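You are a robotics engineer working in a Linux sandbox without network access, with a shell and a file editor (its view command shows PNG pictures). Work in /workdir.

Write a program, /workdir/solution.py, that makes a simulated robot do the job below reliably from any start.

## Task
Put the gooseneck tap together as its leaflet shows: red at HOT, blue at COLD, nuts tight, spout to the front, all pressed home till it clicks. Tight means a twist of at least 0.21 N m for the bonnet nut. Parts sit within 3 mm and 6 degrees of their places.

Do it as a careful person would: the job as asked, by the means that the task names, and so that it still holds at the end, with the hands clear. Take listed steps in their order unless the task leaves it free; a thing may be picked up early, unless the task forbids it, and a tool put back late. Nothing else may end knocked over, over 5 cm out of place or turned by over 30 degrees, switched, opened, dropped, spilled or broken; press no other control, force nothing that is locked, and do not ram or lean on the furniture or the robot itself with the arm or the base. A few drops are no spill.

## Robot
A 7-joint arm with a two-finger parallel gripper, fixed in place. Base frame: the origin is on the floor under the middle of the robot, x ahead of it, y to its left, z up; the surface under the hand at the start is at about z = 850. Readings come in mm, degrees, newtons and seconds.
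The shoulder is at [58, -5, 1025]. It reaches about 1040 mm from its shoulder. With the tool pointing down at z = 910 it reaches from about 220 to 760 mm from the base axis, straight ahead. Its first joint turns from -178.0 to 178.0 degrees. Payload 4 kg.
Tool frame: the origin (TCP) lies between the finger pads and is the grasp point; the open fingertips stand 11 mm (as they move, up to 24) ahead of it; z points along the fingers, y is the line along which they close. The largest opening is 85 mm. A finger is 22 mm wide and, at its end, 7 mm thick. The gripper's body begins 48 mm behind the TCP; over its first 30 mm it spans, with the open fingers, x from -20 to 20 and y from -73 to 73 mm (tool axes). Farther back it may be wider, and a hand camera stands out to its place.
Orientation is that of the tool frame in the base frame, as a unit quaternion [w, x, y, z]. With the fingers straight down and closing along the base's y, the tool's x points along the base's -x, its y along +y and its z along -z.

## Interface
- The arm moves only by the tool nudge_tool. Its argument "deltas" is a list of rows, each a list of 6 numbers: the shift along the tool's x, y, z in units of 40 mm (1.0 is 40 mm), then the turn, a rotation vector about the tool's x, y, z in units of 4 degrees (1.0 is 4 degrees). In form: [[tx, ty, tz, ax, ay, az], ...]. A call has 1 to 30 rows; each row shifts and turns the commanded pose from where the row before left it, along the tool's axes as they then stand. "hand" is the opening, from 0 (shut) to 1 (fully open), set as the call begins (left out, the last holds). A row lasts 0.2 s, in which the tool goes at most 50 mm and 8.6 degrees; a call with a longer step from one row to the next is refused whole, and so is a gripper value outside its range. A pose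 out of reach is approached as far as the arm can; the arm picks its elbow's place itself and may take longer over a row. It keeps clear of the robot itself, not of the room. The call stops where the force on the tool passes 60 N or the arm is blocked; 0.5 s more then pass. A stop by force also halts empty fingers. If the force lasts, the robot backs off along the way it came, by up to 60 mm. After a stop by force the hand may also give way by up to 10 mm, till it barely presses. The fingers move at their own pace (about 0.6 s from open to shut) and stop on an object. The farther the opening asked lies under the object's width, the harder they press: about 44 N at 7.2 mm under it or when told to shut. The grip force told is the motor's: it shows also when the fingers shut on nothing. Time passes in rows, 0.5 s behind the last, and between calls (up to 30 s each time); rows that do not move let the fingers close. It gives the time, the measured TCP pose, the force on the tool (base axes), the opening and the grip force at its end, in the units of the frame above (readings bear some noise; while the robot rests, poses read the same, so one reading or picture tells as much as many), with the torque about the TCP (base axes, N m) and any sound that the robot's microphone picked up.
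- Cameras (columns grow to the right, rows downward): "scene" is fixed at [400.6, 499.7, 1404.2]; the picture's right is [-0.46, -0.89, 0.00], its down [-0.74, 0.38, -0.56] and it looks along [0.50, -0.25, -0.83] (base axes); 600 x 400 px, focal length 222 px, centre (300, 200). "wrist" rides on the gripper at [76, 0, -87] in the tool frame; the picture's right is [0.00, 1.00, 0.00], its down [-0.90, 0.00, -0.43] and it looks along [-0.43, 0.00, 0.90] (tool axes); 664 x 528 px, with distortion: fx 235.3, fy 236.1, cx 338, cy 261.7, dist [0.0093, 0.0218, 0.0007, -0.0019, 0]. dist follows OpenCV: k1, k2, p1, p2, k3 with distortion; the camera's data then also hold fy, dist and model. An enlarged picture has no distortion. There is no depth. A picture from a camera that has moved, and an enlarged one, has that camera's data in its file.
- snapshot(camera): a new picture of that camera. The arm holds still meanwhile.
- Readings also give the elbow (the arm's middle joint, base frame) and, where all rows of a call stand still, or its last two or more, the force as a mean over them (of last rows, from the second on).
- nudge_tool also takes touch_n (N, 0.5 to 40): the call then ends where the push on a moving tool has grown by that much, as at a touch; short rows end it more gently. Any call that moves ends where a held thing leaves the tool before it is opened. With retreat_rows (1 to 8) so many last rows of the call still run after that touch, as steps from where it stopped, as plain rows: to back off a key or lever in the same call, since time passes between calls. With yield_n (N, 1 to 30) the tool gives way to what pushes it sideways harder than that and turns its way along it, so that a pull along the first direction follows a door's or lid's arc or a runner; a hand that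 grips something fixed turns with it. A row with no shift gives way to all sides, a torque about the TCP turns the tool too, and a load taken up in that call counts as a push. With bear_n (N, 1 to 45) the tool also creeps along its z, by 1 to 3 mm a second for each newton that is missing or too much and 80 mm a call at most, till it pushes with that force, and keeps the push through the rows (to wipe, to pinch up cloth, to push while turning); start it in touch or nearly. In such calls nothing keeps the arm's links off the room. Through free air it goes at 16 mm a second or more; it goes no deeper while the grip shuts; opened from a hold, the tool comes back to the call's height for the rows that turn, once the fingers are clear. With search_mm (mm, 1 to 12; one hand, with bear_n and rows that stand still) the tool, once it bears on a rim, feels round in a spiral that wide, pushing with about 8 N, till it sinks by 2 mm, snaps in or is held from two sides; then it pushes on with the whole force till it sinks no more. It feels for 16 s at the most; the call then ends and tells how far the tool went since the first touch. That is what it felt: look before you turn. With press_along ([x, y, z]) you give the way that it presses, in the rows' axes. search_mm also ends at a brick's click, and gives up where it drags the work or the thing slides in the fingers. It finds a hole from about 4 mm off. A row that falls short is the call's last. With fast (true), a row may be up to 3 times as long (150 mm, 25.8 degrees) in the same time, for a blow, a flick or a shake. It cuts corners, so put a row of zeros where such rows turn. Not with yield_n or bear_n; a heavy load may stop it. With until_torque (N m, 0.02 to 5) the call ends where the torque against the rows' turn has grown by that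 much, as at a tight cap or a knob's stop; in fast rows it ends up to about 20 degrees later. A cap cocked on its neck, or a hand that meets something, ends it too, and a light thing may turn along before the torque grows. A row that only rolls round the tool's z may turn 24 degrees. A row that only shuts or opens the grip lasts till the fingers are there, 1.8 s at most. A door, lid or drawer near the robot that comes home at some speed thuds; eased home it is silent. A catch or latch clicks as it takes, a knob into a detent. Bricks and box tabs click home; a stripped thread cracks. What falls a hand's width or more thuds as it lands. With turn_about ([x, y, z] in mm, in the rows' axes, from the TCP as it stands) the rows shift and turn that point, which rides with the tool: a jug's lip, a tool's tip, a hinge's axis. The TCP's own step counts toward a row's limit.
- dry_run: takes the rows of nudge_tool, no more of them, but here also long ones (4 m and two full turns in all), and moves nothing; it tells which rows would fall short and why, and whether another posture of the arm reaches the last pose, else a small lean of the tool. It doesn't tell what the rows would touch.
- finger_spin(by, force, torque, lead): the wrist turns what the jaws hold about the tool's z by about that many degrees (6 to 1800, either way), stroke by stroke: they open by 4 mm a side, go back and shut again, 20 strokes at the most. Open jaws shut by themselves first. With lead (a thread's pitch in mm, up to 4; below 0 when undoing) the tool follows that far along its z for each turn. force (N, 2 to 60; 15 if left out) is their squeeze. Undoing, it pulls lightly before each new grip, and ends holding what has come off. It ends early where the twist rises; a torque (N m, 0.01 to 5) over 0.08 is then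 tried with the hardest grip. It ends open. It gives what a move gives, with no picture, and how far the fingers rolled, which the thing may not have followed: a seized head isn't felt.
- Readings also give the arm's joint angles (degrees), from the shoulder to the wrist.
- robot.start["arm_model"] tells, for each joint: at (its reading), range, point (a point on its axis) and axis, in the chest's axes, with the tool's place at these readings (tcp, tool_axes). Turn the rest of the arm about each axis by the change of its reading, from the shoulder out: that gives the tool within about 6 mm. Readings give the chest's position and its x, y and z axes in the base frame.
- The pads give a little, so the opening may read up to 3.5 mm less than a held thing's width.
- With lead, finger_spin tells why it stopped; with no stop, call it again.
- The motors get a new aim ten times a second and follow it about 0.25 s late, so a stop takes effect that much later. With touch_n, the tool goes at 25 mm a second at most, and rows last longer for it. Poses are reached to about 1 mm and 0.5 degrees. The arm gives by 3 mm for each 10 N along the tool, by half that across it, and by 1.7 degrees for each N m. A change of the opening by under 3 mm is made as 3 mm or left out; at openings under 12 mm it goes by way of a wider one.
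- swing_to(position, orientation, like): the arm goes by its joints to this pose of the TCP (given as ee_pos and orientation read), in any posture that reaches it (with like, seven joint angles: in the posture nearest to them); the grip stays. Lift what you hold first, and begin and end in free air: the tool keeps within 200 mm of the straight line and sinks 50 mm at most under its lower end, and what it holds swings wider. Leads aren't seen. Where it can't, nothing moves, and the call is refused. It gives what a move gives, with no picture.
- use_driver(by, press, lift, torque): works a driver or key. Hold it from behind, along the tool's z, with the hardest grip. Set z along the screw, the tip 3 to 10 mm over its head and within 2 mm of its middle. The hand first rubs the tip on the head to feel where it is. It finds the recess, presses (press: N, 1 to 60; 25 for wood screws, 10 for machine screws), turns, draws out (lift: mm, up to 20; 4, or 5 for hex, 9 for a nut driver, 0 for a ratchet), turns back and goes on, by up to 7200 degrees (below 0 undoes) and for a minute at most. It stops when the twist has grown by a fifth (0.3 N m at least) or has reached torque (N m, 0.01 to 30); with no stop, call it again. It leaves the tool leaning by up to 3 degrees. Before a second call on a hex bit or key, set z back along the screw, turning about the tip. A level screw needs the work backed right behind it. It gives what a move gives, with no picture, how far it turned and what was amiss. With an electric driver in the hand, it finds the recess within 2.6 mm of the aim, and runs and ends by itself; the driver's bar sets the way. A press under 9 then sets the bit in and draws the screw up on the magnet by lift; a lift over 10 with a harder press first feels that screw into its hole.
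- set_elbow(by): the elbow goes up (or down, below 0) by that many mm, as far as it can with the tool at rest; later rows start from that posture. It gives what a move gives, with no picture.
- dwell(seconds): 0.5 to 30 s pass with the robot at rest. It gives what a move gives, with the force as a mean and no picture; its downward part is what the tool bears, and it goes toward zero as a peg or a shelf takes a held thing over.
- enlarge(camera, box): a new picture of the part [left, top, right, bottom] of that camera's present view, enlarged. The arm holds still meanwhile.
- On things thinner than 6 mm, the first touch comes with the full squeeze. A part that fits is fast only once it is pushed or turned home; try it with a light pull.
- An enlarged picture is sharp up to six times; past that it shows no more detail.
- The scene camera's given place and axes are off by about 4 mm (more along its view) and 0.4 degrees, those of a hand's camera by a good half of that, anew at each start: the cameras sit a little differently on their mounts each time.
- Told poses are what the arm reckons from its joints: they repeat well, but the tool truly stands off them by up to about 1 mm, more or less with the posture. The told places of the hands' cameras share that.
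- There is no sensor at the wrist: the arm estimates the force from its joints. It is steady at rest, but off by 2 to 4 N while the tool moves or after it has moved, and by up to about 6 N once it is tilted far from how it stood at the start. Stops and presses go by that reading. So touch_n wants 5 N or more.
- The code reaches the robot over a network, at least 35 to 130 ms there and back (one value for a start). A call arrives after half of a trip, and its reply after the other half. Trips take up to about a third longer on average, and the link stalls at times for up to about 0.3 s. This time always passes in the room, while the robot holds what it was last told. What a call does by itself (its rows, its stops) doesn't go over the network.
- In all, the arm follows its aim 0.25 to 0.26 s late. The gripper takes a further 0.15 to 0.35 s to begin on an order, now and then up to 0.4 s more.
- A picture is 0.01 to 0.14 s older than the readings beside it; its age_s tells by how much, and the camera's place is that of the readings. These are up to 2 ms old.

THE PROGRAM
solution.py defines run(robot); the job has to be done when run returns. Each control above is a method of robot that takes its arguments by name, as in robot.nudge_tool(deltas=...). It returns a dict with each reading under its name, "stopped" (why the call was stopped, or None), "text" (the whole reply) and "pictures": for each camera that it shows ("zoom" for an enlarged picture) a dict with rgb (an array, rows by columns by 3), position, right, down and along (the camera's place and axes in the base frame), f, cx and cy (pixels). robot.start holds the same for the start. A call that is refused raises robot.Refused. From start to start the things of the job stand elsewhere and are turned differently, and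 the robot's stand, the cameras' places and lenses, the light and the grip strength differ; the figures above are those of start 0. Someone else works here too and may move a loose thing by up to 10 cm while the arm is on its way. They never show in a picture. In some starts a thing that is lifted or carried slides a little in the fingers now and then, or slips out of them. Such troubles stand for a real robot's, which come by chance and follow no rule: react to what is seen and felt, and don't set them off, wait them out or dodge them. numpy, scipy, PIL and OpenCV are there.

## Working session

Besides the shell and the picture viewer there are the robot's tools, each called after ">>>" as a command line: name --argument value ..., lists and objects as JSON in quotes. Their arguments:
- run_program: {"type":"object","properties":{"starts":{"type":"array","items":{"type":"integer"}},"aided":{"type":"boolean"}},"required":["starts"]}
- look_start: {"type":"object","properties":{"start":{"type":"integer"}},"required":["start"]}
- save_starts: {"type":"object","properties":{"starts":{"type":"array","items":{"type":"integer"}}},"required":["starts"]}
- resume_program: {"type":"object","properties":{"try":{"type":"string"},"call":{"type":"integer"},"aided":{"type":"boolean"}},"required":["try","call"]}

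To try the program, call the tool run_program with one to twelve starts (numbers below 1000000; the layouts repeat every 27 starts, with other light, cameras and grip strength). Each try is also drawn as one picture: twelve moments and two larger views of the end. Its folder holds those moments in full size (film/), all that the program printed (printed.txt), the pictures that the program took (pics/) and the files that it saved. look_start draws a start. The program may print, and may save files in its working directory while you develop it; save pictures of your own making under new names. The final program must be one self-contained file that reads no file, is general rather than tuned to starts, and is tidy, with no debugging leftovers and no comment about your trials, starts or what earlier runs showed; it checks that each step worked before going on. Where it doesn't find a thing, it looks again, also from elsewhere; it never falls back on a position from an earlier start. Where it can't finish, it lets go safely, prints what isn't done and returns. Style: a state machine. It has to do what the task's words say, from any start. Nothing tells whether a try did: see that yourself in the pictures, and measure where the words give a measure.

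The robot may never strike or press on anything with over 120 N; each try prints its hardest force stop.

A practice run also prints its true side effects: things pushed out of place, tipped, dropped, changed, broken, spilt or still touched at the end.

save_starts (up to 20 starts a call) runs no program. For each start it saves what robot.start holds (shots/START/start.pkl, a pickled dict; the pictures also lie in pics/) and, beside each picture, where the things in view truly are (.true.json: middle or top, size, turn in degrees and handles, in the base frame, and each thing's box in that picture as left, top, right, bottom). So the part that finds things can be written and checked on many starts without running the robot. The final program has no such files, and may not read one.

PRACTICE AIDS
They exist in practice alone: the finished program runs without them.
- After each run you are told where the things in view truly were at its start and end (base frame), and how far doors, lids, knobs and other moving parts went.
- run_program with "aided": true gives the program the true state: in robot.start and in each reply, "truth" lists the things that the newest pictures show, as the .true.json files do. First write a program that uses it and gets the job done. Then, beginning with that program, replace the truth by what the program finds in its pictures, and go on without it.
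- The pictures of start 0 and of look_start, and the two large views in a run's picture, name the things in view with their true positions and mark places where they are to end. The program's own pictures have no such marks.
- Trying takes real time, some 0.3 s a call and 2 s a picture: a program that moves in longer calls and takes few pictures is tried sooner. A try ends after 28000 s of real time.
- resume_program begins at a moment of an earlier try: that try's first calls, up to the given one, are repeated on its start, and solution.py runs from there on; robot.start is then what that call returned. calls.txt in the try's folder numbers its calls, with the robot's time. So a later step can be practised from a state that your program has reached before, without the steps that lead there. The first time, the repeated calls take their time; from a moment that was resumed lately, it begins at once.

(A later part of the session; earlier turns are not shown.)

View /workdir/dev/m1.png

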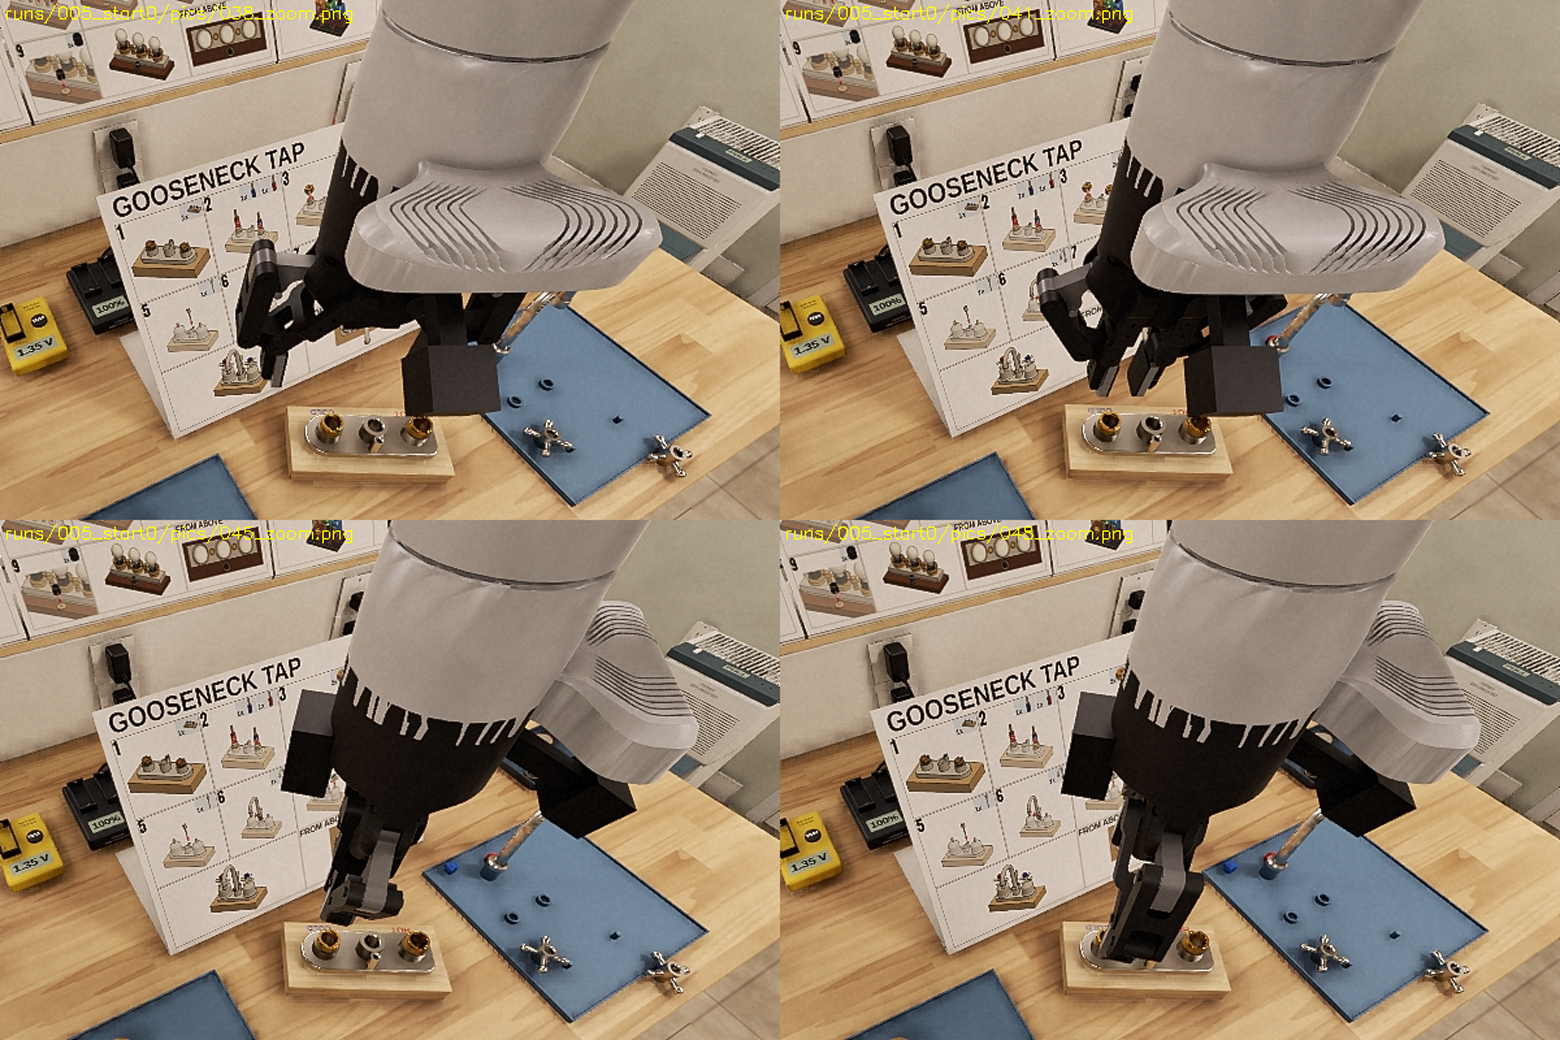

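```bash
cd /workdir; python3 - <<'E'
import json,pickle,cv2,numpy as np
ims=[]
for s in range(27):
    for cam in ('wrist',):
        a=json.load(open(f'/workdir/shots/{s}/pics/000_{cam}.true.json'))['things']
        for t in a:
            if 'button' in t['name'] and 'box' in t:
                im=pickle.load(open(f'/workdir/shots/{s}/start.pkl','rb'))['pictures'][cam]['rgb'][...,::-1]
                l,tp,r,b=t['box']; u=(l+r)//2; v=(tp+b)//2
                if 16<u<648 and 16<v<500:
                    c=cv2.resize(im[v-16:v+16,u-16:u+16],(160,160),interpolation=cv2.INTER_CUBIC)
                    cv2.putText(c,f"s{s} t{t['tilt']} z{t['centre'][2]:.0f}",(2,14),0,.5,(0,255,255),1)
                    ims.append(c)
while len(ims)%9: ims.append(ims[0]*0)
cv2.imwrite('dev/m1.png',np.vstack([np.hstack(ims[i:i+9]) for i in range(0,len(ims),9)]))
E
```

```text
(no output)
```

View /workdir/dev/m1.png

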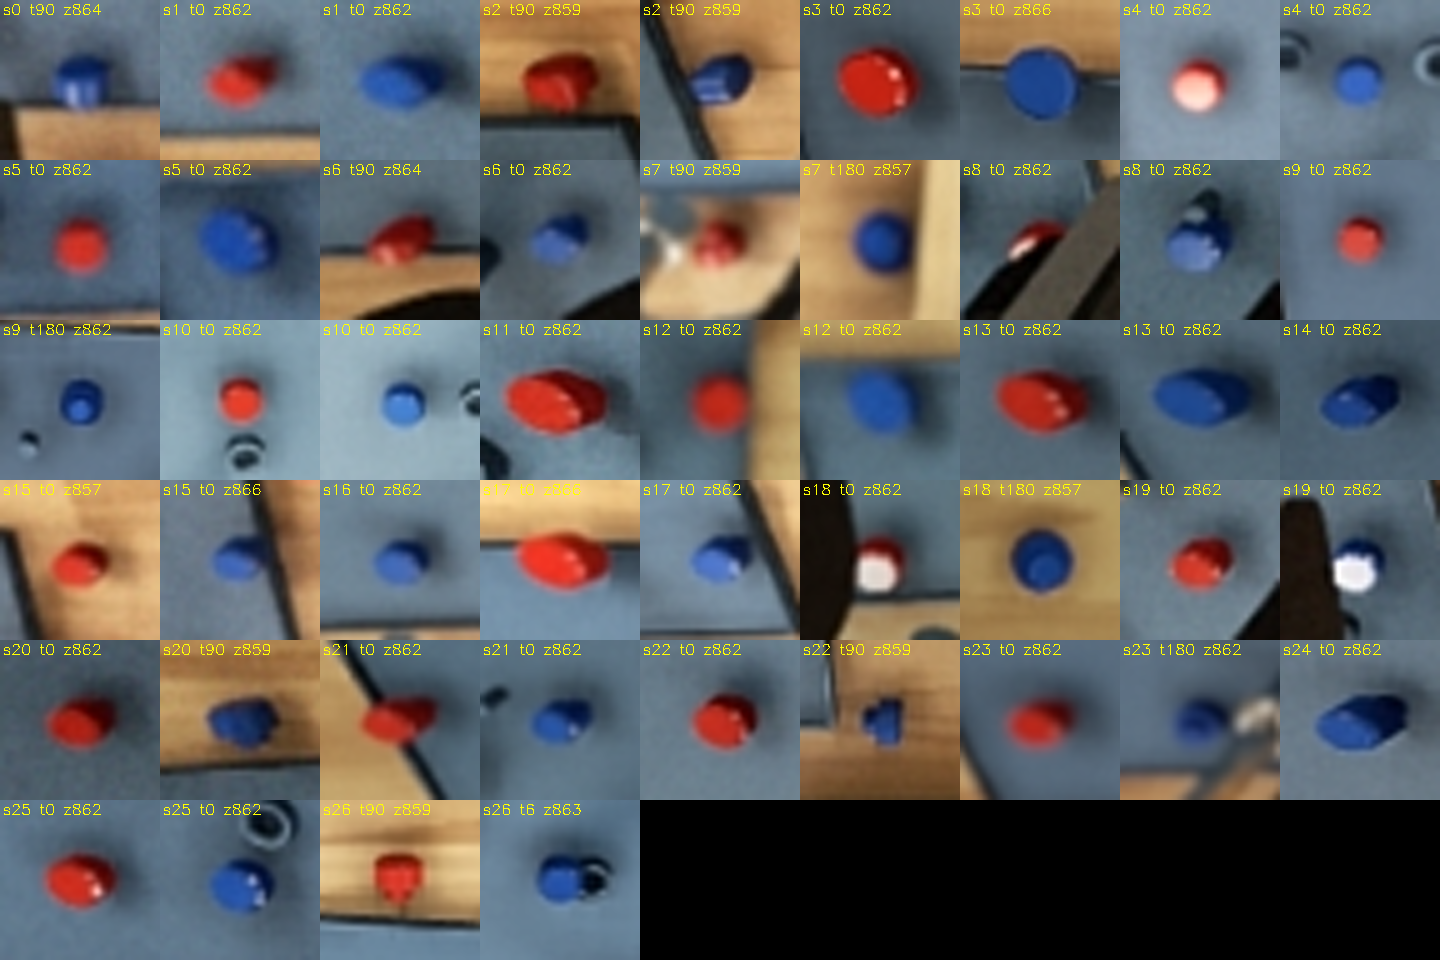

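```bash
cd /workdir; cat > dev/arm0.py <<'E'
import numpy as np, cv2, os, sys, pickle
from scipy.spatial.transform import Rotation
np.set_printoptions(precision=2,suppress=True,linewidth=170)
UP=np.array([0,0,1.])
CAM_AT=np.array([76,0,-87.])
def unit(v): v=np.asarray(v,float); return v/np.linalg.norm(v)
def rot(v): return Rotation.from_rotvec(v,degrees=True).as_matrix()
def rotvec(R): return Rotation.from_matrix(R).as_rotvec(degrees=True)
def wrap(a,p=360): return (a+p/2)%p-p/2
def heading(v): return np.degrees(np.arctan2(v[1],v[0]))
def level(a): return np.array([np.cos(np.radians(a)),np.sin(np.radians(a)),0])
def down(yaw,pitch=0): return rot([0,0,yaw])@rot([0,-pitch,0])@np.diag([-1.,1,-1])
def tip_ahead(w): return np.sqrt(57.5**2-(w/2-5.7)**2)-33
class Kin:
    def __init__(s,start):
        m=start['arm_model']; s.at=np.array(m['at']); s.range=np.array(m['range']); o=np.array(start['chest position'])
        s.point=np.array(m['point'])+o; s.axis=np.array(m['axis']); s.axis/=np.linalg.norm(s.axis,axis=1)[:,None]
        s.tcp=np.array(m['tcp'])+o; s.R0=np.array(m['tool_axes']).T
    def fk(s,q):
        R=np.eye(3);t=np.zeros(3);P=[];A=[]
        for r,p,a in zip(rot(s.axis*(q-s.at)[:,None]),s.point,s.axis):
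            P.append(R@p+t);A.append(R@a); t=t+R@(p-r@p); R=R@r
        return R@s.tcp+t,R@s.R0,np.array(P),np.array(A)
    def ik(s,p,R,q,n=30):
        q=np.array(q,float)
        for _ in range(n):
            p0,R0,P,A=s.fk(q)
            e=np.r_[(p-p0)/300,np.radians(rotvec(R@R0.T))]
            if np.abs(e).max()<1e-3: return q
            J=np.c_[np.cross(A,p0-P)/300,A].T
            dq=np.degrees(J.T@np.linalg.solve(J@J.T+1e-3*np.eye(6),e))
            q=q+dq*min(1,20/np.abs(dq).max())
        return None
STD=('time_s','ee_pos','orientation','contact_force','moment','gripper_width','finger_force','joint angles','elbow','chest position','chest axes',"joints allow a turn about the tool's z of")
class Arm:
    def __init__(s,robot):
        s.r=robot; s.take(robot.start); s.sync(); s.n=0
        s.kin=Kin(robot.start) if 'arm_model' in robot.start else None
        s.shots=[]
    def take(s,o):
        s.o=o; s.p=np.array(o['ee_pos']); w,x,y,z=o['orientation']; s.R=Rotation.from_quat([x,y,z,w]).as_matrix(); s.q=np.array(o['joint angles']); s.w=o['gripper_width']; s.F=np.array(o['contact_force']); return o
    def sync(s): s.ap,s.aR=s.p.copy(),s.R.copy()
    def say(s,tag):
        o=s.o
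        extra=[l for l in o['text'].split('\n') if l.split(':')[0] not in STD]
        print(f"[{s.r._n-1}] {tag} p={s.p} e={s.p-s.ap}{rotvec(s.R@s.aR.T).round(1)} F={o['contact_force']} M={o['moment']} w={o['gripper_width']}/{o['finger_force']} {o['stopped'] or ''} {extra or ''}",flush=True)
    def call(s,name,tag=None,**kw):
        o=s.take(getattr(s.r,name)(**kw)); s.say(tag or name); s.sync(); return o
    def path(s,p,R,step,astep,spin=None):
        d=rotvec(R@s.aR.T)
        if spin is None: spin=0
        rest=rotvec((rot([0,0,-spin])@R)@s.aR.T)
        n=int(max(1,np.ceil(np.linalg.norm(p-s.ap)/step),np.ceil((abs(spin)+np.linalg.norm(rest))/astep)))
        return [(s.ap+(p-s.ap)*t,rot([0,0,spin*t])@rot(rest*t)@s.aR) for t in np.arange(1,n+1)/n]
    def run(s,poses,tag='go',free=True,**kw):
        for i in range(0,len(poses),30):
            rows=[]
            for p,R in poses[i:i+30]:
                rows.append([float(x) for x in np.r_[s.aR.T@(p-s.ap)/40,rotvec(s.aR.T@R)/4]]); s.ap,s.aR=p,R
            o=s.take(s.r.nudge_tool(deltas=rows,**kw))
            if tag: s.say(tag)
            if o['stopped'] or 'out of reach' in o['text'] or kw.get('bear_n') or kw.get('yield_n'):
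                s.sync(); break
            if free:
                s.ap=s.ap+0.3*(s.p-s.ap); s.aR=rot(0.3*rotvec(s.R@s.aR.T))@s.aR
        return o
    def go(s,p,R=None,step=45,astep=8,spin=None,**kw):
        p=np.array(p,float); R=s.aR if R is None else R
        return s.run(s.path(p,R,step,astep,spin),**kw)
    def fly(s,p,R,**kw):
        p=np.array(p,float)
        d=wrap(heading(R[:,1])-heading(s.aR[:,1])); best=None
        for spin in (d,d-360*np.sign(d)):
            q=s.q
            for pp,RR in s.path(p,R,150,30,spin):
                q=s.kin.ik(pp,RR,q)
                if q is None: break
            if q is not None and (best is None or abs(q[6])<best[0]): best=(abs(q[6]),spin,q)
        o=s.go(p,R,spin=best[1] if best else d,**kw)
        print('   q',s.q,'pred',best and best[2])
        return o
    def still(s,n=1,tag='still',**kw): return s.run([(s.ap,s.aR)]*n,tag,free=False,**kw)
    def grip(s,w,n=1,**kw): return s.still(n,'grip',hand=float(np.clip(w/85,0,1)),**kw)
    def zoom(s,X,half,tag=''):
        v=s.R.T@(np.array(X)-s.p)-CAM_AT; z=v@[-.4328,0,.9014]
        u=338+235.3*v[1]/z; w=261.7+236*(v@[-.9014,0,-.4328])/z; h=min(max(half*235/z,44),260); b=h*664/528
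        u=np.clip(u,b,664-b); w=np.clip(w,h,528-h)
        o=s.r.enlarge(camera='wrist',box=[int(round(b)) for b in (u-b,w-h,u+b,w+h)])
        s.shots.append(dict(tag=tag,pic=o['pictures']['zoom'],p=s.p,R=s.R,q=s.q,w=s.w,X=np.array(X),truth=o.get('truth'),n=s.r._n-1))
        return o
    def save(s): pickle.dump(s.shots,open('shots.pkl','wb'))
def truth(start,name):
    import json
    th={}
    for cam in ('scene','wrist'):
        for t in json.load(open(f'/workdir/shots/{start%27}/pics/000_{cam}.true.json'))['things']:
            if name in t['name']: th[tuple(t['centre'])]=t
    return list(th.values())
E
cat > solution.py <<'E'
import sys; sys.path.insert(0,'/workdir/dev')
from arm0 import *
def run(robot):
    a=Arm(robot)
    start=int(os.getcwd().split('start')[-1])
    B=np.array(truth(start,'tap body')[0]['centre']); B[2]=920
    a.go([a.p[0],a.p[1],1130])
    p=np.array([450,0,1130.]); R=down(-60)
    qq=a.kin.ik(p,R,[0,20,0,80,0,80,30],100); print(qq)
    w=Rotation.from_matrix(R).as_quat()
    a.call('swing_to',position=list(p),orientation=[w[3],w[0],w[1],w[2]],like=[float(x) for x in qq]); print(a.q)
    for y in (-320,-150,20,190,360,510):
        X=np.array([500,y,865.]); R=down(-90 if y<0 else -90 if y<100 else 0 if y<300 else 60)
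        c=np.array([min(500,np.sqrt(max(600**2-y*y,380**2))),min(y,440),1210.])
        a.fly(c-R@CAM_AT,R)
        a.zoom(X,190,'survey')
    a.go(np.r_[B[:2],1110])
    for yaw in (45,-45,-135,-225):
        a.fly(np.r_[B[:2],1030],down(yaw+heading(B)))
        a.zoom(B,70,'cal')
    for yaw,off,z in ((-180,[76,0],1030),(-90,[0,0],1120),(-90,[-100,0],1060),(0,[76,0],1030),(0,[0,100],1030),(0,[0,-100],1030)):
        R=down(yaw)
        a.fly(np.r_[B[:2]+off,z] if off!=[76,0] else np.r_[(B-R@CAM_AT)[:2],z],R)
        a.zoom(B,70,'cal')
    a.fly(B+[-110,0,110],down(0,30)); a.zoom(B,70,'cal')
    a.fly(B+[-60,0,110],down(0,0))
    for w in (40,):
        a.grip(w,4); a.zoom(a.p+a.R@[0,0,10],25,'finger')
    a.save()
E
```

```text
(no output)
```

>>> run_program --starts '[0,5,7,10]'

```text
start 0: the program ran to its end; ended at 68 s after 42 calls; force stops 0; side effects: none; picture: runs/006_start0/film.png
truly, at the start (base frame, mm): tap body middle [548.0, 195.0, 885.0], turned 61.0 degrees; hot cartridge middle [414.0, 434.0, 886.0], turned 151.0 degrees; bell cover middle [568.0, 507.0, 877.0], turned 155.0 degrees; cold cartridge middle [398.0, 247.0, 881.0], turned 138.0 degrees; bell cover middle [543.0, 592.0, 877.0], turned 67.0 degrees; drain pull rod middle [461.0, 560.0, 894.0], turned -90.0 degrees; bonnet nut middle [500.0, 415.0, 862.0], turned -90.0 degrees; cross handle middle [449.0, -11.0, 867.0], turned -143.0 degrees; bonnet nut middle [500.0, 485.0, 862.0], turned -90.0 degrees; cross handle middle [363.0, -128.0, 863.0], turned -21.0 degrees; cold button middle [608.0, -10.0, 864.0], turned 90.0 degrees; gooseneck spout middle [576.0, -91.0, 924.0], turned 0.0 degrees; tap trim tray middle [498.0, -107.0, 863.0], turned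 -90.0 degrees; gooseneck tap leaflet middle [765.0, 190.0, 983.0], turned -90.0 degrees
truly, at the end (base frame, mm): tap body middle [548.0, 195.0, 885.0], turned 61.0 degrees; hot cartridge middle [414.0, 434.0, 886.0], turned 151.0 degrees; bell cover middle [568.0, 507.0, 877.0], turned 155.0 degrees; cold cartridge middle [398.0, 247.0, 881.0], turned 138.0 degrees; bell cover middle [543.0, 592.0, 877.0], turned 67.0 degrees; drain pull rod middle [461.0, 560.0, 894.0], turned -90.0 degrees; bonnet nut middle [500.0, 415.0, 862.0], turned -90.0 degrees; cross handle middle [449.0, -11.0, 867.0], turned -143.0 degrees; bonnet nut middle [500.0, 485.0, 862.0], turned -90.0 degrees; cross handle middle [363.0, -128.0, 863.0], turned -21.0 degrees; cold button middle [608.0, -10.0, 864.0], turned 90.0 degrees; gooseneck spout middle [576.0, -91.0, 924.0], turned 0.0 degrees; gooseneck tap leaflet middle [765.0, 190.0, 983.0], turned -90.0 degrees; tap parts tray middle [500.0, 490.0, 864.0], turned -90.0 degrees; tap trim tray middle [498.0, -107.0, 863.0], turned -90.0 degrees
truly, parts that move: saturday lid of the weekly pill box turns from 0 (shut) to 120 (open) degrees: -0 at the start, -0 to -0 on the way, -0 at the end; friday lid of the weekly pill box turns from 0 (shut) to 120 (open) degrees: -0 at the start, -0 to -0 on the way, -0 at the end; thursday lid of the weekly pill box turns from 0 (shut) to 120 (open) degrees: -0 at the start, -0 to -0 on the way, -0 at the end
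6.6  48.6  95.9  99.9] pred [ -9.34  49.42 -76.71  66.39  47.98  95.76 100.25]
[22] go p=[ 548.2  194.2 1030.4] e=[ 0.2 -0.8  0.4][-0.1  0.1 -0.3] F=[2.1, -0.6, 2.5] M=[0.28, 0.39, -0.1] w=85.2/0.2  
   q [ -5.3  41.4 -57.6  66.5  34.   88.6  18.7] pred [ -5.52  41.69 -58.54  66.56  34.58  88.77  18.59]
[24] go p=[ 548.3  194.6 1030.1] e=[ 0.3 -0.4  0.1][0.1 0.1 0. ] F=[1.4, 0.3, 2.2] M=[-0.13, 0.16, -0.02] w=85.2/0.1  
   q [  2.4  35.3 -37.1  67.   20.4  83.9 -61.8] pred [  2.67  35.25 -36.8   66.97  20.35  83.91 -61.75]
[26] go p=[ 471.2  194.  1029.8] e=[-0.8 -1.  -0.2][-0.1 -0.5 -0. ] F=[1.3, -1.3, 2.9] M=[0.26, 0.14, 0.03] w=85.2/0.1  
   q [ -3.2  26.9 -44.9  82.8  19.5  77.8 -42.6] pred [ -3.61  27.57 -45.75  82.14  19.77  78.53 -42.77]
[28] go p=[ 548.3  195.1 1119.7] e=[ 0.3  0.1 -0.3][0.  0.2 0.2] F=[0.8, -1.8, 1.8] M=[0.36, 0.11, 0.02] w=85.2/0.1  
   q [ -1.6  41.1 -62.8  50.   37.1 104.8  46.9] pred [ -1.79  41.07 -63.24  50.28  37.34 104.74  46.51]
[30] go p=[ 448.4  195.6 1059.9] e=[ 0.4  0.6 -0.1][-0.  -0.  -0.1] F=[-0.2, -0.6, 0.8] M=[0.15, -0.01, 0.06] w=85.2/0.0  
   q [-14.2  32.3 -70.1  81.6  30.2  86.8  35.5] pred [-14.14  31.83 -69.37  81.66  29.64  86.52  36.06]
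[32] go p=[ 625.   195.6 1029.4] e=[ 1.   0.6 -0.6][-0.1 -0.  -0.1] F=[0.7, -1.1, 1.8] M=[0.14, 0.09, -0.01] w=85.2/0.0  
   q [ -1.5  57.5 -77.6  45.5  58.3 104.3 135.3] pred [ -1.72  57.7  -78.55  45.79  58.89 104.61 135.17]
[34] go p=[ 548.9  294.1 1029.4] e=[ 0.9 -0.9 -0.6][-0.  -0.1 -0.2] F=[0.5, -1.1, 1.0] M=[0.23, 0.22, 0.1] w=85.2/0.0  
   q [  6.   55.  -78.3  54.5  55.  101.4 119.4] pred [  6.12  55.08 -78.62  54.33  55.17 101.67 119.46]
[36] go p=[ 548.4   93.3 1029.9] e=[ 0.4 -1.7 -0.1][-0.  -0.1 -0.2] F=[-0.9, -1.4, 1.2] M=[0.23, -0.12, -0.09] w=85.2/0.0  
   q [-24.8  51.6 -86.8  73.1  52.3  97.9 129.9] pred [-24.58  51.48 -86.45  73.05  52.01  97.78 130.08]
[38] go p=[ 438.1  194.9 1030.4] e=[ 0.1 -0.1  0.4][-0.2 -0.1 -0.1] F=[1.0, 1.0, 2.0] M=[-0.04, 0.44, -0.12] w=85.2/0.2  
   q [-26.7  26.6 -92.  113.7  60.7  66.   91.5] pred [-26.66  28.11 -93.4  113.76  61.87  67.39  90.37]
[40] go p=[ 487.8  195.4 1029.4] e=[-0.2  0.4 -0.6][0.2 0.3 0.3] F=[0.1, -1.2, 0.9] M=[0.03, -0.11, 0.03] w=85.2/0.1  
   q [-14.4  46.2 -82.5  78.6  45.3  92.5 118.2] pred [-14.42  45.48 -81.64  78.79  44.9   91.95 118.23]
[41] grip p=[ 487.6  196.4 1029.6] e=[-0.34  1.28 -0.22][0.  0.1 0.2] F=[-0.6, -0.7, 1.7] M=[0.11, -0.08, -0.01] w=39.6/0.0  ['mean force: [-0.46, -0.94, 1.99]']

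start 5: the program ran to its end; ended at 64 s after 40 calls; force stops 0; side effects: none; picture: runs/006_start5/film.png
truly, at the start (base frame, mm): tap body middle [491.0, 67.0, 885.0], turned 77.0 degrees; hot cartridge middle [394.0, 187.0, 881.0], turned 73.0 degrees; bell cover middle [526.0, 293.0, 877.0], turned -111.0 degrees; cold cartridge middle [361.0, 80.0, 881.0], turned -148.0 degrees; bell cover middle [534.0, 386.0, 877.0], turned 25.0 degrees; drain pull rod middle [411.0, 460.0, 894.0], turned -90.0 degrees; bonnet nut middle [454.0, 328.0, 862.0], turned -117.0 degrees; cross handle middle [345.0, -233.0, 867.0], turned -24.0 degrees; hot button middle [539.0, -122.0, 862.0], turned 38.0 degrees; bonnet nut middle [450.0, 385.0, 862.0], turned -90.0 degrees; cross handle middle [433.0, -309.0, 867.0], turned -96.0 degrees; cold button middle [355.0, -311.0, 862.0], turned 163.0 degrees; gooseneck spout middle [534.0, -197.0, 924.0], turned 3.0 degrees; tap trim tray middle [456.0, -217.0, 863.0], turned -87.0 degrees; gooseneck tap leaflet middle [715.0, 90.0, 983.0], turned -90.0 degrees
truly, at the end (base frame, mm): tap body middle [491.0, 67.0, 885.0], turned 77.0 degrees; hot cartridge middle [394.0, 187.0, 881.0], turned 73.0 degrees; bell cover middle [526.0, 293.0, 877.0], turned -111.0 degrees; cold cartridge middle [361.0, 80.0, 881.0], turned -148.0 degrees; bell cover middle [534.0, 386.0, 877.0], turned 25.0 degrees; drain pull rod middle [411.0, 460.0, 894.0], turned -90.0 degrees; bonnet nut middle [454.0, 328.0, 862.0], turned -117.0 degrees; cross handle middle [345.0, -233.0, 867.0], turned -24.0 degrees; hot button middle [539.0, -122.0, 862.0], turned 38.0 degrees; bonnet nut middle [450.0, 385.0, 862.0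], turned -90.0 degrees; cross handle middle [433.0, -309.0, 867.0], turned -96.0 degrees; gooseneck spout middle [534.0, -197.0, 924.0], turned 3.0 degrees; gooseneck tap leaflet middle [715.0, 90.0, 983.0], turned -90.0 degrees; tap trim tray middle [456.0, -217.0, 863.0], turned -87.0 degrees; tap parts tray middle [450.0, 390.0, 864.0], turned -90.0 degrees
truly, parts that move: saturday lid of the weekly pill box turns from 0 (shut) to 120 (open) degrees: -0 at the start, -0 to -0 on the way, -0 at the end; friday lid of the weekly pill box turns from 0 (shut) to 120 (open) degrees: -0 at the start, -0 to -0 on the way, -0 at the end
4.92  46.72 -89.98  85.51  46.81  93.07  90.98]
[20] go p=[ 491.4   67.6 1030.7] e=[0.4 0.6 0.7][-0.3  0.   0.1] F=[0.0, -0.8, 0.9] M=[0.09, -0.06, -0.06] w=85.0/0.0  
   q [-30.9  32.4 -66.4  85.5  30.   81.7  16.3] pred [-31.48  32.71 -67.1   85.62  30.22  81.62  16.06]
[22] go p=[ 491.6   67.2 1030.6] e=[0.6 0.2 0.6][-0.   0.  -0.3] F=[0.9, -0.1, 0.0] M=[0.09, 0.1, -0.13] w=85.0/0.0  
   q [-19.9  23.9 -42.5  85.8  16.4  76.6 -61.5] pred [-20.06  23.93 -42.71  86.01  16.44  76.48 -61.28]
[24] go p=[ 415.    66.2 1030.3] e=[ 0.  -0.8  0.3][-0.3 -0.2  0.3] F=[-0.2, -1.7, -1.0] M=[0.31, -0.01, -0.09] w=85.0/0.0  
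   q [-33.5  15.5 -55.7  98.8  13.7  72.8 -25. ] pred [-33.19  15.46 -55.03  98.78  13.24  72.65 -24.85]
[26] go p=[ 491.1   66.9 1120.3] e=[ 0.1 -0.1  0.3][-0.   0.2  0.2] F=[0.1, -0.7, 0.0] M=[-0.03, -0.05, -0.17] w=85.0/0.0  
   q [-30.9  32.9 -75.4  71.1  32.   98.3  53.3] pred [-31.03  32.7  -75.22  71.29  31.84  98.01  53.38]
[28] go p=[ 390.8   67.3 1059.8] e=[-0.2  0.3 -0.2][-0.2 -0.1 -0.1] F=[-1.0, -0.8, 0.3] M=[0.2, -0.12, -0.02] w=85.0/0.0  
   q [-51.   24.1 -87.4  97.8  24.5  81.9  50. ] pred [-51.17  23.77 -86.96  97.78  24.01  81.66  50.79]
[30] go p=[ 567.8   67.3 1029.6] e=[ 0.8  0.3 -0.4][ 0.1 -0.   0.2] F=[0.8, -0.8, -0.3] M=[0.14, 0.04, -0.03] w=85.0/0.0  
   q [-26.1  54.5 -89.   69.6  55.8 100.8 133.6] pred [-26.11  55.14 -90.33  69.79  56.91 101.67 132.72]
[32] go p=[ 491.8  166.9 1030.6] e=[ 0.8 -0.1  0.6][ 0.2 -0.  -0.2] F=[1.2, -1.6, -0.9] M=[0.28, 0.17, 0.02] w=85.0/0.0  
   q [-19.1  49.9 -90.1  80.3  50.2  96.1 116.3] pred [-19.    50.11 -90.33  80.42  50.54  96.38 116.17]
[34] go p=[ 491.5  -32.7 1030.2] e=[0.5 0.3 0.2][ 0.1 -0.  -0.2] F=[-0.2, -1.1, -0.1] M=[0.15, -0.06, 0.06] w=85.0/0.1  
   q [-47.5  53.5 -99.6  86.2  53.5  99.8 134.6] pred [-47.71  52.61 -98.43  86.31  52.72  98.96 135.52]
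[36] go p=[ 380.    68.  1029.7] e=[-1.   1.  -0.3][-0.2 -0.2 -0.2] F=[0.5, -1.5, -0.6] M=[0.02, -0.02, 0.05] w=85.0/0.1  
   q [ -67.5   34.5 -126.2  128.7   59.2   68.4   98. ] pred [ -66.71   35.51 -126.06  128.5    59.58   69.39   98.07]
[38] go p=[ 430.9   66.4 1030.4] e=[-0.1 -0.6  0.4][ 0.2 -0.2  0.1] F=[-0.7, 0.4, -1.0] M=[-0.03, -0.18, -0.09] w=85.0/0.0  
   q [-42.2  43.5 -96.8  96.1  43.2  90.  123.1] pred [-42.48  40.08 -92.69  95.97  40.09  87.17 126.58]
[39] grip p=[ 431.2   66.4 1030.4] e=[ 0.23 -0.42  0.28][ 0.2  0.4 -0. ] F=[0.0, 0.8, -1.1] M=[-0.14, -0.1, -0.13] w=39.8/0.1  ['mean force: [-0.14, 0.83, -1.12]']

start 7: the program ran to its end; ended at 64 s after 41 calls; force stops 0; side effects: none; picture: runs/006_start7/film.png
truly, at the start (base frame, mm): tap body middle [408.0, 13.0, 885.0], turned 173.0 degrees; hot cartridge middle [342.0, 324.0, 886.0], turned 123.0 degrees; bell cover middle [514.0, 306.0, 877.0], turned 45.0 degrees; cold cartridge middle [342.0, 227.0, 881.0], turned 102.0 degrees; bell cover middle [474.0, 471.0, 877.0], turned -93.0 degrees; drain pull rod middle [411.0, 460.0, 894.0], turned -90.0 degrees; bonnet nut middle [450.0, 315.0, 862.0], turned -90.0 degrees; cross handle middle [352.0, -171.0, 867.0], turned 87.0 degrees; hot button middle [595.0, -275.0, 859.0], turned -88.0 degrees; bonnet nut middle [431.0, 410.0, 862.0], turned -169.0 degrees; cross handle middle [468.0, -305.0, 867.0], turned -38.0 degrees; cold button middle [337.0, -35.0, 857.0], turned -152.0 degrees; gooseneck spout middle [528.0, -194.0, 924.0], turned 0.0 degrees; tap trim tray middle [450.0, -210.0, 863.0], turned -90.0 degrees; gooseneck tap leaflet middle [709.0, 17.0, 983.0], turned -90.0 degrees
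truly, at the end (base frame, mm): tap body middle [408.0, 13.0, 885.0], turned 173.0 degrees; hot cartridge middle [342.0, 324.0, 886.0], turned 123.0 degrees; bell cover middle [514.0, 306.0, 877.0], turned 45.0 degrees; cold cartridge middle [342.0, 227.0, 881.0], turned 102.0 degrees; bell cover middle [474.0, 471.0, 877.0], turned -93.0 degrees; drain pull rod middle [411.0, 460.0, 894.0], turned -90.0 degrees; bonnet nut middle [450.0, 315.0, 862.0], turned -90.0 degrees; cross handle middle [352.0, -171.0, 867.0], turned 87.0 degrees; hot button middle [595.0, -275.0, 859.0], turned -88.0 degrees; bonnet nut middle [431.0, 410.0, 862.0], turned -169.0 degrees; cross handle middle [468.0, -305.0, 867.0], turned -38.0 degrees; cold button middle [337.0, -35.0, 857.0], turned -152.0 degrees; gooseneck spout middle [528.0, -194.0, 924.0], turned 0.0 degrees; tap trim tray middle [450.0, -210.0, 863.0], turned -90.0 degrees; gooseneck tap leaflet middle [709.0, 17.0, 983.0], turned -90.0 degrees; tap parts tray middle [450.0, 390.0, 864.0], turned -90.0 degrees
truly, parts that move: saturday lid of the weekly pill box turns from 0 (shut) to 120 (open) degrees: -0 at the start, -0 to -0 on the way, -0 at the end; friday lid of the weekly pill box turns from 0 (shut) to 120 (open) degrees: -0 at the start, -0 to -0 on the way, -0 at the end
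[ 408.4   12.3 1030.7] e=[ 0.4 -0.7  0.7][-0.  -0.1  0.1] F=[-0.1, 0.3, -0.8] M=[0.06, 0.13, -0.01] w=85.3/0.0  
   q [-34.7  10.5 -43.  101.    7.5  71.3 -53.3] pred [-35.34  10.7  -43.93 101.04   7.8   71.37 -53.76]
[24] go p=[ 331.9   12.6 1030.6] e=[-0.1 -0.4  0.6][ 0.3 -0.1 -0. ] F=[0.7, 0.3, -0.4] M=[0.15, 0.14, 0.03] w=85.3/0.2  
   q [-43.3  -3.2 -42.3 111.8  -2.6  70.5   2. ] pred [-46.53  -3.16 -45.65 111.73  -2.41  70.5    1.74]
[26] go p=[ 408.9   12.7 1121.1] e=[ 0.9 -0.3  1.1][ 0.  -0.2  0.2] F=[-1.1, 0.0, -1.9] M=[0.11, -0.14, 0.04] w=85.3/0.0  
   q [-43.3   9.3 -53.5  86.5   7.4  87.8  80.1] pred [-38.44   8.11 -46.93  86.86   5.91  87.59  81.56]
[28] go p=[ 307.6   13.2 1060.1] e=[-0.4  0.2  0.1][-0.1 -0.1 -0.2] F=[0.6, 0.3, -0.4] M=[0.11, 0.13, 0.0] w=85.3/0.0  
   q [-29.   -8.4 -26.5 110.5  -3.8  76.9  93.5] pred [-57.67 -11.53 -47.96 109.98  -8.74  77.93 102.14]
[30] go p=[ 484.5   12.2 1029.8] e=[ 0.5 -0.8 -0.2][-0.2  0.2 -0.2] F=[-1.0, 0.0, -0.2] M=[0.1, -0.08, 0.0] w=85.3/0.0  
   q [-22.8  20.6 -34.4  88.2  12.   75.1 166.8] pred [-22.55  20.29 -33.95  88.45  11.57  74.79 167.22]
[32] go p=[ 407.8  112.9 1029.8] e=[-0.2 -0.1 -0.2][-0.2  0.1 -0.1] F=[0.3, -1.2, -1.2] M=[0.33, 0.12, 0.05] w=85.3/0.0  
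   q [-13.9  12.8 -39.   98.3   8.5  72.1 152.9] pred [-14.07  12.67 -39.01  98.36   8.34  71.91 153.14]
[34] go p=[ 408.1  -18.1 1029.7] e=[ 0.12 -0.65 -0.28][ 0.2  0.1 -0.2] F=[-0.6, 0.0, -1.1] M=[0.03, -0.04, 0.12] w=85.3/0.1  
[35] go p=[ 408.1  -87.3 1029.6] e=[ 0.1 -0.3 -0.4][ 0.2  0.  -0.3] F=[0.8, 0.6, -0.2] M=[0.06, 0.38, -0.01] w=85.3/0.1  
   q [  -3.2    8.2   13.2  100.9   -2.3   71.2 -163.3] pred [  -4.68    8.16   11.1   100.82   -1.67   71.17 -163.78]
[37] go p=[ 297.8   12.5 1029.2] e=[-0.2 -0.5 -0.8][-0.2 -0.1 -0.2] F=[2.5, 2.5, -3.5] M=[-0.23, 0.32, -0.2] w=85.3/0.2  
   q [ -12.3  -31.9   -8.1  137.2   -8.8   44.6 -171.3] pred [   1.35  -31.23   -2.61  137.14    0.88   44.13 -184.4 ]
[39] go p=[ 329.1   12.4 1029.7] e=[-18.9  -0.6  -0.3][  0.1 -11.3  -0.1] F=[1.2, 0.8, -0.7] M=[-0.12, 0.24, -0.05] w=85.3/0.1  ["out of reach, approached as far as the arm can: row 3 (row 3: the arm would meet the robot's body; short by 6.0 mm and 4.0 degrees)"]
   q [ -17.7  -12.2  -15.9  120.7   -4.4   59.9 -176.4] pred [ -16.85   -0.58  -18.84  110.26   -0.21   70.29 -181.91]
[40] grip p=[ 328.9   12.5 1029.9] e=[-0.2  0.1  0.2][-0.  -0.1 -0. ] F=[1.0, 0.9, -0.5] M=[-0.12, 0.22, -0.05] w=39.6/0.0  ['mean force: [1.01, 0.89, -0.5]']

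start 10: the program ran to its end; ended at 79 s after 42 calls; force stops 0; side effects: none; picture: runs/006_start10/film.png
truly, at the start (base frame, mm): tap body middle [654.0, 146.0, 885.0], turned -57.0 degrees; hot cartridge middle [519.0, 106.0, 881.0], turned 165.0 degrees; bell cover middle [660.0, 357.0, 877.0], turned -167.0 degrees; cold cartridge middle [517.0, 323.0, 886.0], turned 134.0 degrees; bell cover middle [695.0, 430.0, 877.0], turned -144.0 degrees; drain pull rod middle [562.0, 512.0, 894.0], turned -87.0 degrees; bonnet nut middle [591.0, 345.0, 862.0], turned -161.0 degrees; cross handle middle [591.0, -249.0, 867.0], turned 151.0 degrees; hot button middle [590.0, -78.0, 862.0], turned -158.0 degrees; bonnet nut middle [604.0, 439.0, 862.0], turned -87.0 degrees; cross handle middle [514.0, -197.0, 867.0], turned -87.0 degrees; cold button middle [609.0, -166.0, 862.0], turned -16.0 degrees; gooseneck spout middle [677.0, -152.0, 924.0], turned -12.0 degrees; tap trim tray middle [598.0, -151.0, 863.0], turned -102.0 degrees
truly, at the end (base frame, mm): tap body middle [654.0, 146.0, 885.0], turned -57.0 degrees; hot cartridge middle [519.0, 106.0, 881.0], turned 165.0 degrees; bell cover middle [660.0, 357.0, 877.0], turned -167.0 degrees; cold cartridge middle [517.0, 323.0, 886.0], turned 134.0 degrees; bell cover middle [695.0, 430.0, 877.0], turned -144.0 degrees; drain pull rod middle [562.0, 512.0, 894.0], turned -87.0 degrees; bonnet nut middle [591.0, 345.0, 862.0], turned -161.0 degrees; cross handle middle [591.0, -249.0, 867.0], turned 151.0 degrees; hot button middle [590.0, -78.0, 862.0], turned -158.0 degrees; bonnet nut middle [604.0, 439.0, 862.0], turned -87.0 degrees; cross handle middle [514.0, -197.0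, 867.0], turned -87.0 degrees; cold button middle [609.0, -166.0, 862.0], turned -16.0 degrees; gooseneck spout middle [677.0, -152.0, 924.0], turned -12.0 degrees; gooseneck tap leaflet middle [865.0, 140.0, 983.0], turned -90.0 degrees; tap trim tray middle [598.0, -151.0, 863.0], turned -102.0 degrees; tap parts tray middle [604.0, 444.0, 864.0], turned -87.0 degrees
truly, parts that move: saturday lid of the weekly pill box turns from 0 (shut) to 120 (open) degrees: -0 at the start, -0 to -0 on the way, -0 at the end; friday lid of the weekly pill box turns from 0 (shut) to 120 (open) degrees: -0 at the start, -0 to -0 on the way, -0 at the end
 -0.2  0.1][-0.1  0.1 -0.1] F=[0.0, -1.8, -2.1] M=[0.29, -0.05, -0.24] w=85.2/0.1  
   q [ -1.3  52.6 -53.9  40.1  40.6  99.5  27. ] pred [ -1.43  52.4  -53.63  40.54  40.24  99.11  27.01]
[24] go p=[ 654.8  145.1 1030.3] e=[ 0.8 -0.9  0.3][-0.3 -0.2 -0.3] F=[-1.0, -1.9, -1.6] M=[0.42, -0.23, -0.13] w=85.2/0.0  
   q [  2.1  49.1 -38.   40.8  28.2  96.1 -58.6] pred [  1.61  49.41 -39.58  40.79  29.13  96.33 -58.77]
[26] go p=[ 578.1  145.6 1030.6] e=[ 0.1 -0.4  0.6][-0.3 -0.   0.2] F=[0.0, -2.1, -0.6] M=[0.41, -0.1, -0.26] w=85.2/0.0  
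   q [ -6.8  40.2 -48.4  63.3  29.1  87.9 -35. ] pred [ -6.66  39.84 -47.57  63.62  28.25  87.35 -34.79]
[28] go p=[ 653.7  146.2 1120.1] e=[-0.3  0.2  0.1][ 0.3 -0.2 -0. ] F=[-0.1, 0.4, -1.9] M=[0.05, -0.09, -0.09] w=85.2/0.1  
   q [ 13.1  52.   -5.   10.6   4.2 117.1  75.7] pred [ 10.97  55.47 -55.75   7.61  51.85 120.02  71.77]
[30] go p=[ 554.5  146.4 1060.2] e=[0.5 0.4 0.2][-0.   0.3 -0. ] F=[0.4, -1.1, -0.2] M=[0.22, -0.01, -0.04] w=85.2/0.0  
   q [15.1 29.  -2.2 65.3  1.  85.9 72.9] pred [12.26 28.95 -7.32 65.72  3.55 85.54 71.06]
[32] go p=[ 706.3  145.6 1033.6] e=[-23.7  -0.4   3.6][  0.2   0.1 -12.3] F=[0.6, -1.3, -0.7] M=[0.05, -0.02, 0.07] w=85.2/0.1  ['out of reach, approached as far as the arm can: row 11 (row 11: joint 4 at its end (1 is at the shoulder); short by 10.0 mm and 5.0 degrees)']
   q [ 12.2  63.5 -13.4   2.5  12.9 114.  154.7] pred None
[34] go p=[ 653.8  246.7 1029.7] e=[-0.2  0.7 -0.3][-0.6 -0.2  0.2] F=[-0.5, -1.4, -1.0] M=[0.25, -0.26, -0.17] w=85.2/0.0  
   q [ 19.5  53.5 -15.5  26.   13.3 101.4 153.9] pred [ 19.05  53.29 -15.6   26.43  12.69 101.04 153.95]
[36] go p=[ 653.    45.8 1029.5] e=[-1.  -0.2 -0.5][0.1 0.1 0.1] F=[-0.5, -1.3, -0.9] M=[0.38, -0.22, -0.08] w=85.2/0.1  
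   q [ -2.6  43.2 -18.   47.5  12.1  90.8 169.5] pred [ -2.34  43.17 -17.49  47.24  11.87  90.92 169.6 ]
[38] go p=[ 543.8  145.3 1029.6] e=[-0.2 -0.7 -0.4][ 0.  -0.1  0. ] F=[-0.4, -0.4, -1.5] M=[0.19, -0.1, 0.04] w=85.2/0.0  
   q [ -0.6  12.9 -29.4 105.2  31.1  39.8 133.3] pred [  9.29  11.7  -17.27 105.21  25.86  38.71 137.84]
[40] go p=[ 594.1  146.6 1029.4] e=[ 0.1  0.6 -0.6][-0.1  0.   0.1] F=[-0.1, -1.3, -1.3] M=[0.3, -0.07, -0.1] w=85.2/0.0  
   q [  1.7  37.9 -28.9  59.8  17.4  86.1 153.6] pred [  1.09  38.02 -30.01  59.9   17.98  86.2  153.21]
[41] grip p=[ 593.7  146.1 1030.4] e=[-0.33 -0.08  0.58][-0.1  0.   0.1] F=[-0.5, -0.3, -2.0] M=[0.17, -0.07, -0.18] w=39.6/0.1  ['mean force: [-0.44, -0.45, -1.95]']
```

```bash
cd /workdir; head -8 runs/006_start0/printed.txt | cut -c1-220; python3 - <<'E'
import pickle,cv2,numpy as np
S=pickle.load(open('runs/006_start5/shots.pkl','rb'))
ims=[cv2.resize(s['pic']['rgb'][...,::-1],(442,352),interpolation=cv2.INTER_AREA) for s in S]
ims=ims[:6]+ims[6:15]+ims[-1:]
cv2.imwrite('dev/m1.png',np.vstack([np.hstack(ims[i:i+4]) for i in range(0,16,4)]))
E
```

```text
[1] go p=[ 446.4  111.1 1129.9] e=[-0.1 -0.6 -0.1][0. 0. 0.] F=[-0.2, 0.3, 1.3] M=[0.17, -0.14, -0.18] w=85.2/0.0  
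[-11.73  11.05 -14.75  79.11   2.81  90.18 117.25]
[2] swing_to p=[ 450.3   -0.1 1130.4] e=[   3.83 -111.62    0.43][  0.4   0.3 -60.2] F=[0.9, 0.7, 0.7] M=[-0.07, 0.16, -0.09] w=85.2/0.0  
[-12.3  11.1 -15.3  79.    2.7  90.3 117.2]
[3] go p=[ 501.3 -394.6 1124.2] e=[1.3 1.4 1.2][-0.2  0.1  0.3] F=[0.5, -2.5, 0.3] M=[0.36, -0.12, -0.06] w=85.2/0.1  
   q [-41.8  45.1  -0.1  24.1   0.3 110.8 132.2] pred [-41.6   44.84   2.3   24.78  -1.72 110.38 132.62]
[5] go p=[ 500.1 -227.  1123.7] e=[ 0.1 -1.   0.7][-0.2 -0.   0.3] F=[1.2, 0.5, 0.1] M=[-0.1, 0.2, -0.07] w=85.2/0.1  
   q [-28.8  25.7  -2.7  59.    1.4  95.2 116.8] pred [-28.37  25.57  -1.91  59.36   0.83  95.07 116.72]
```

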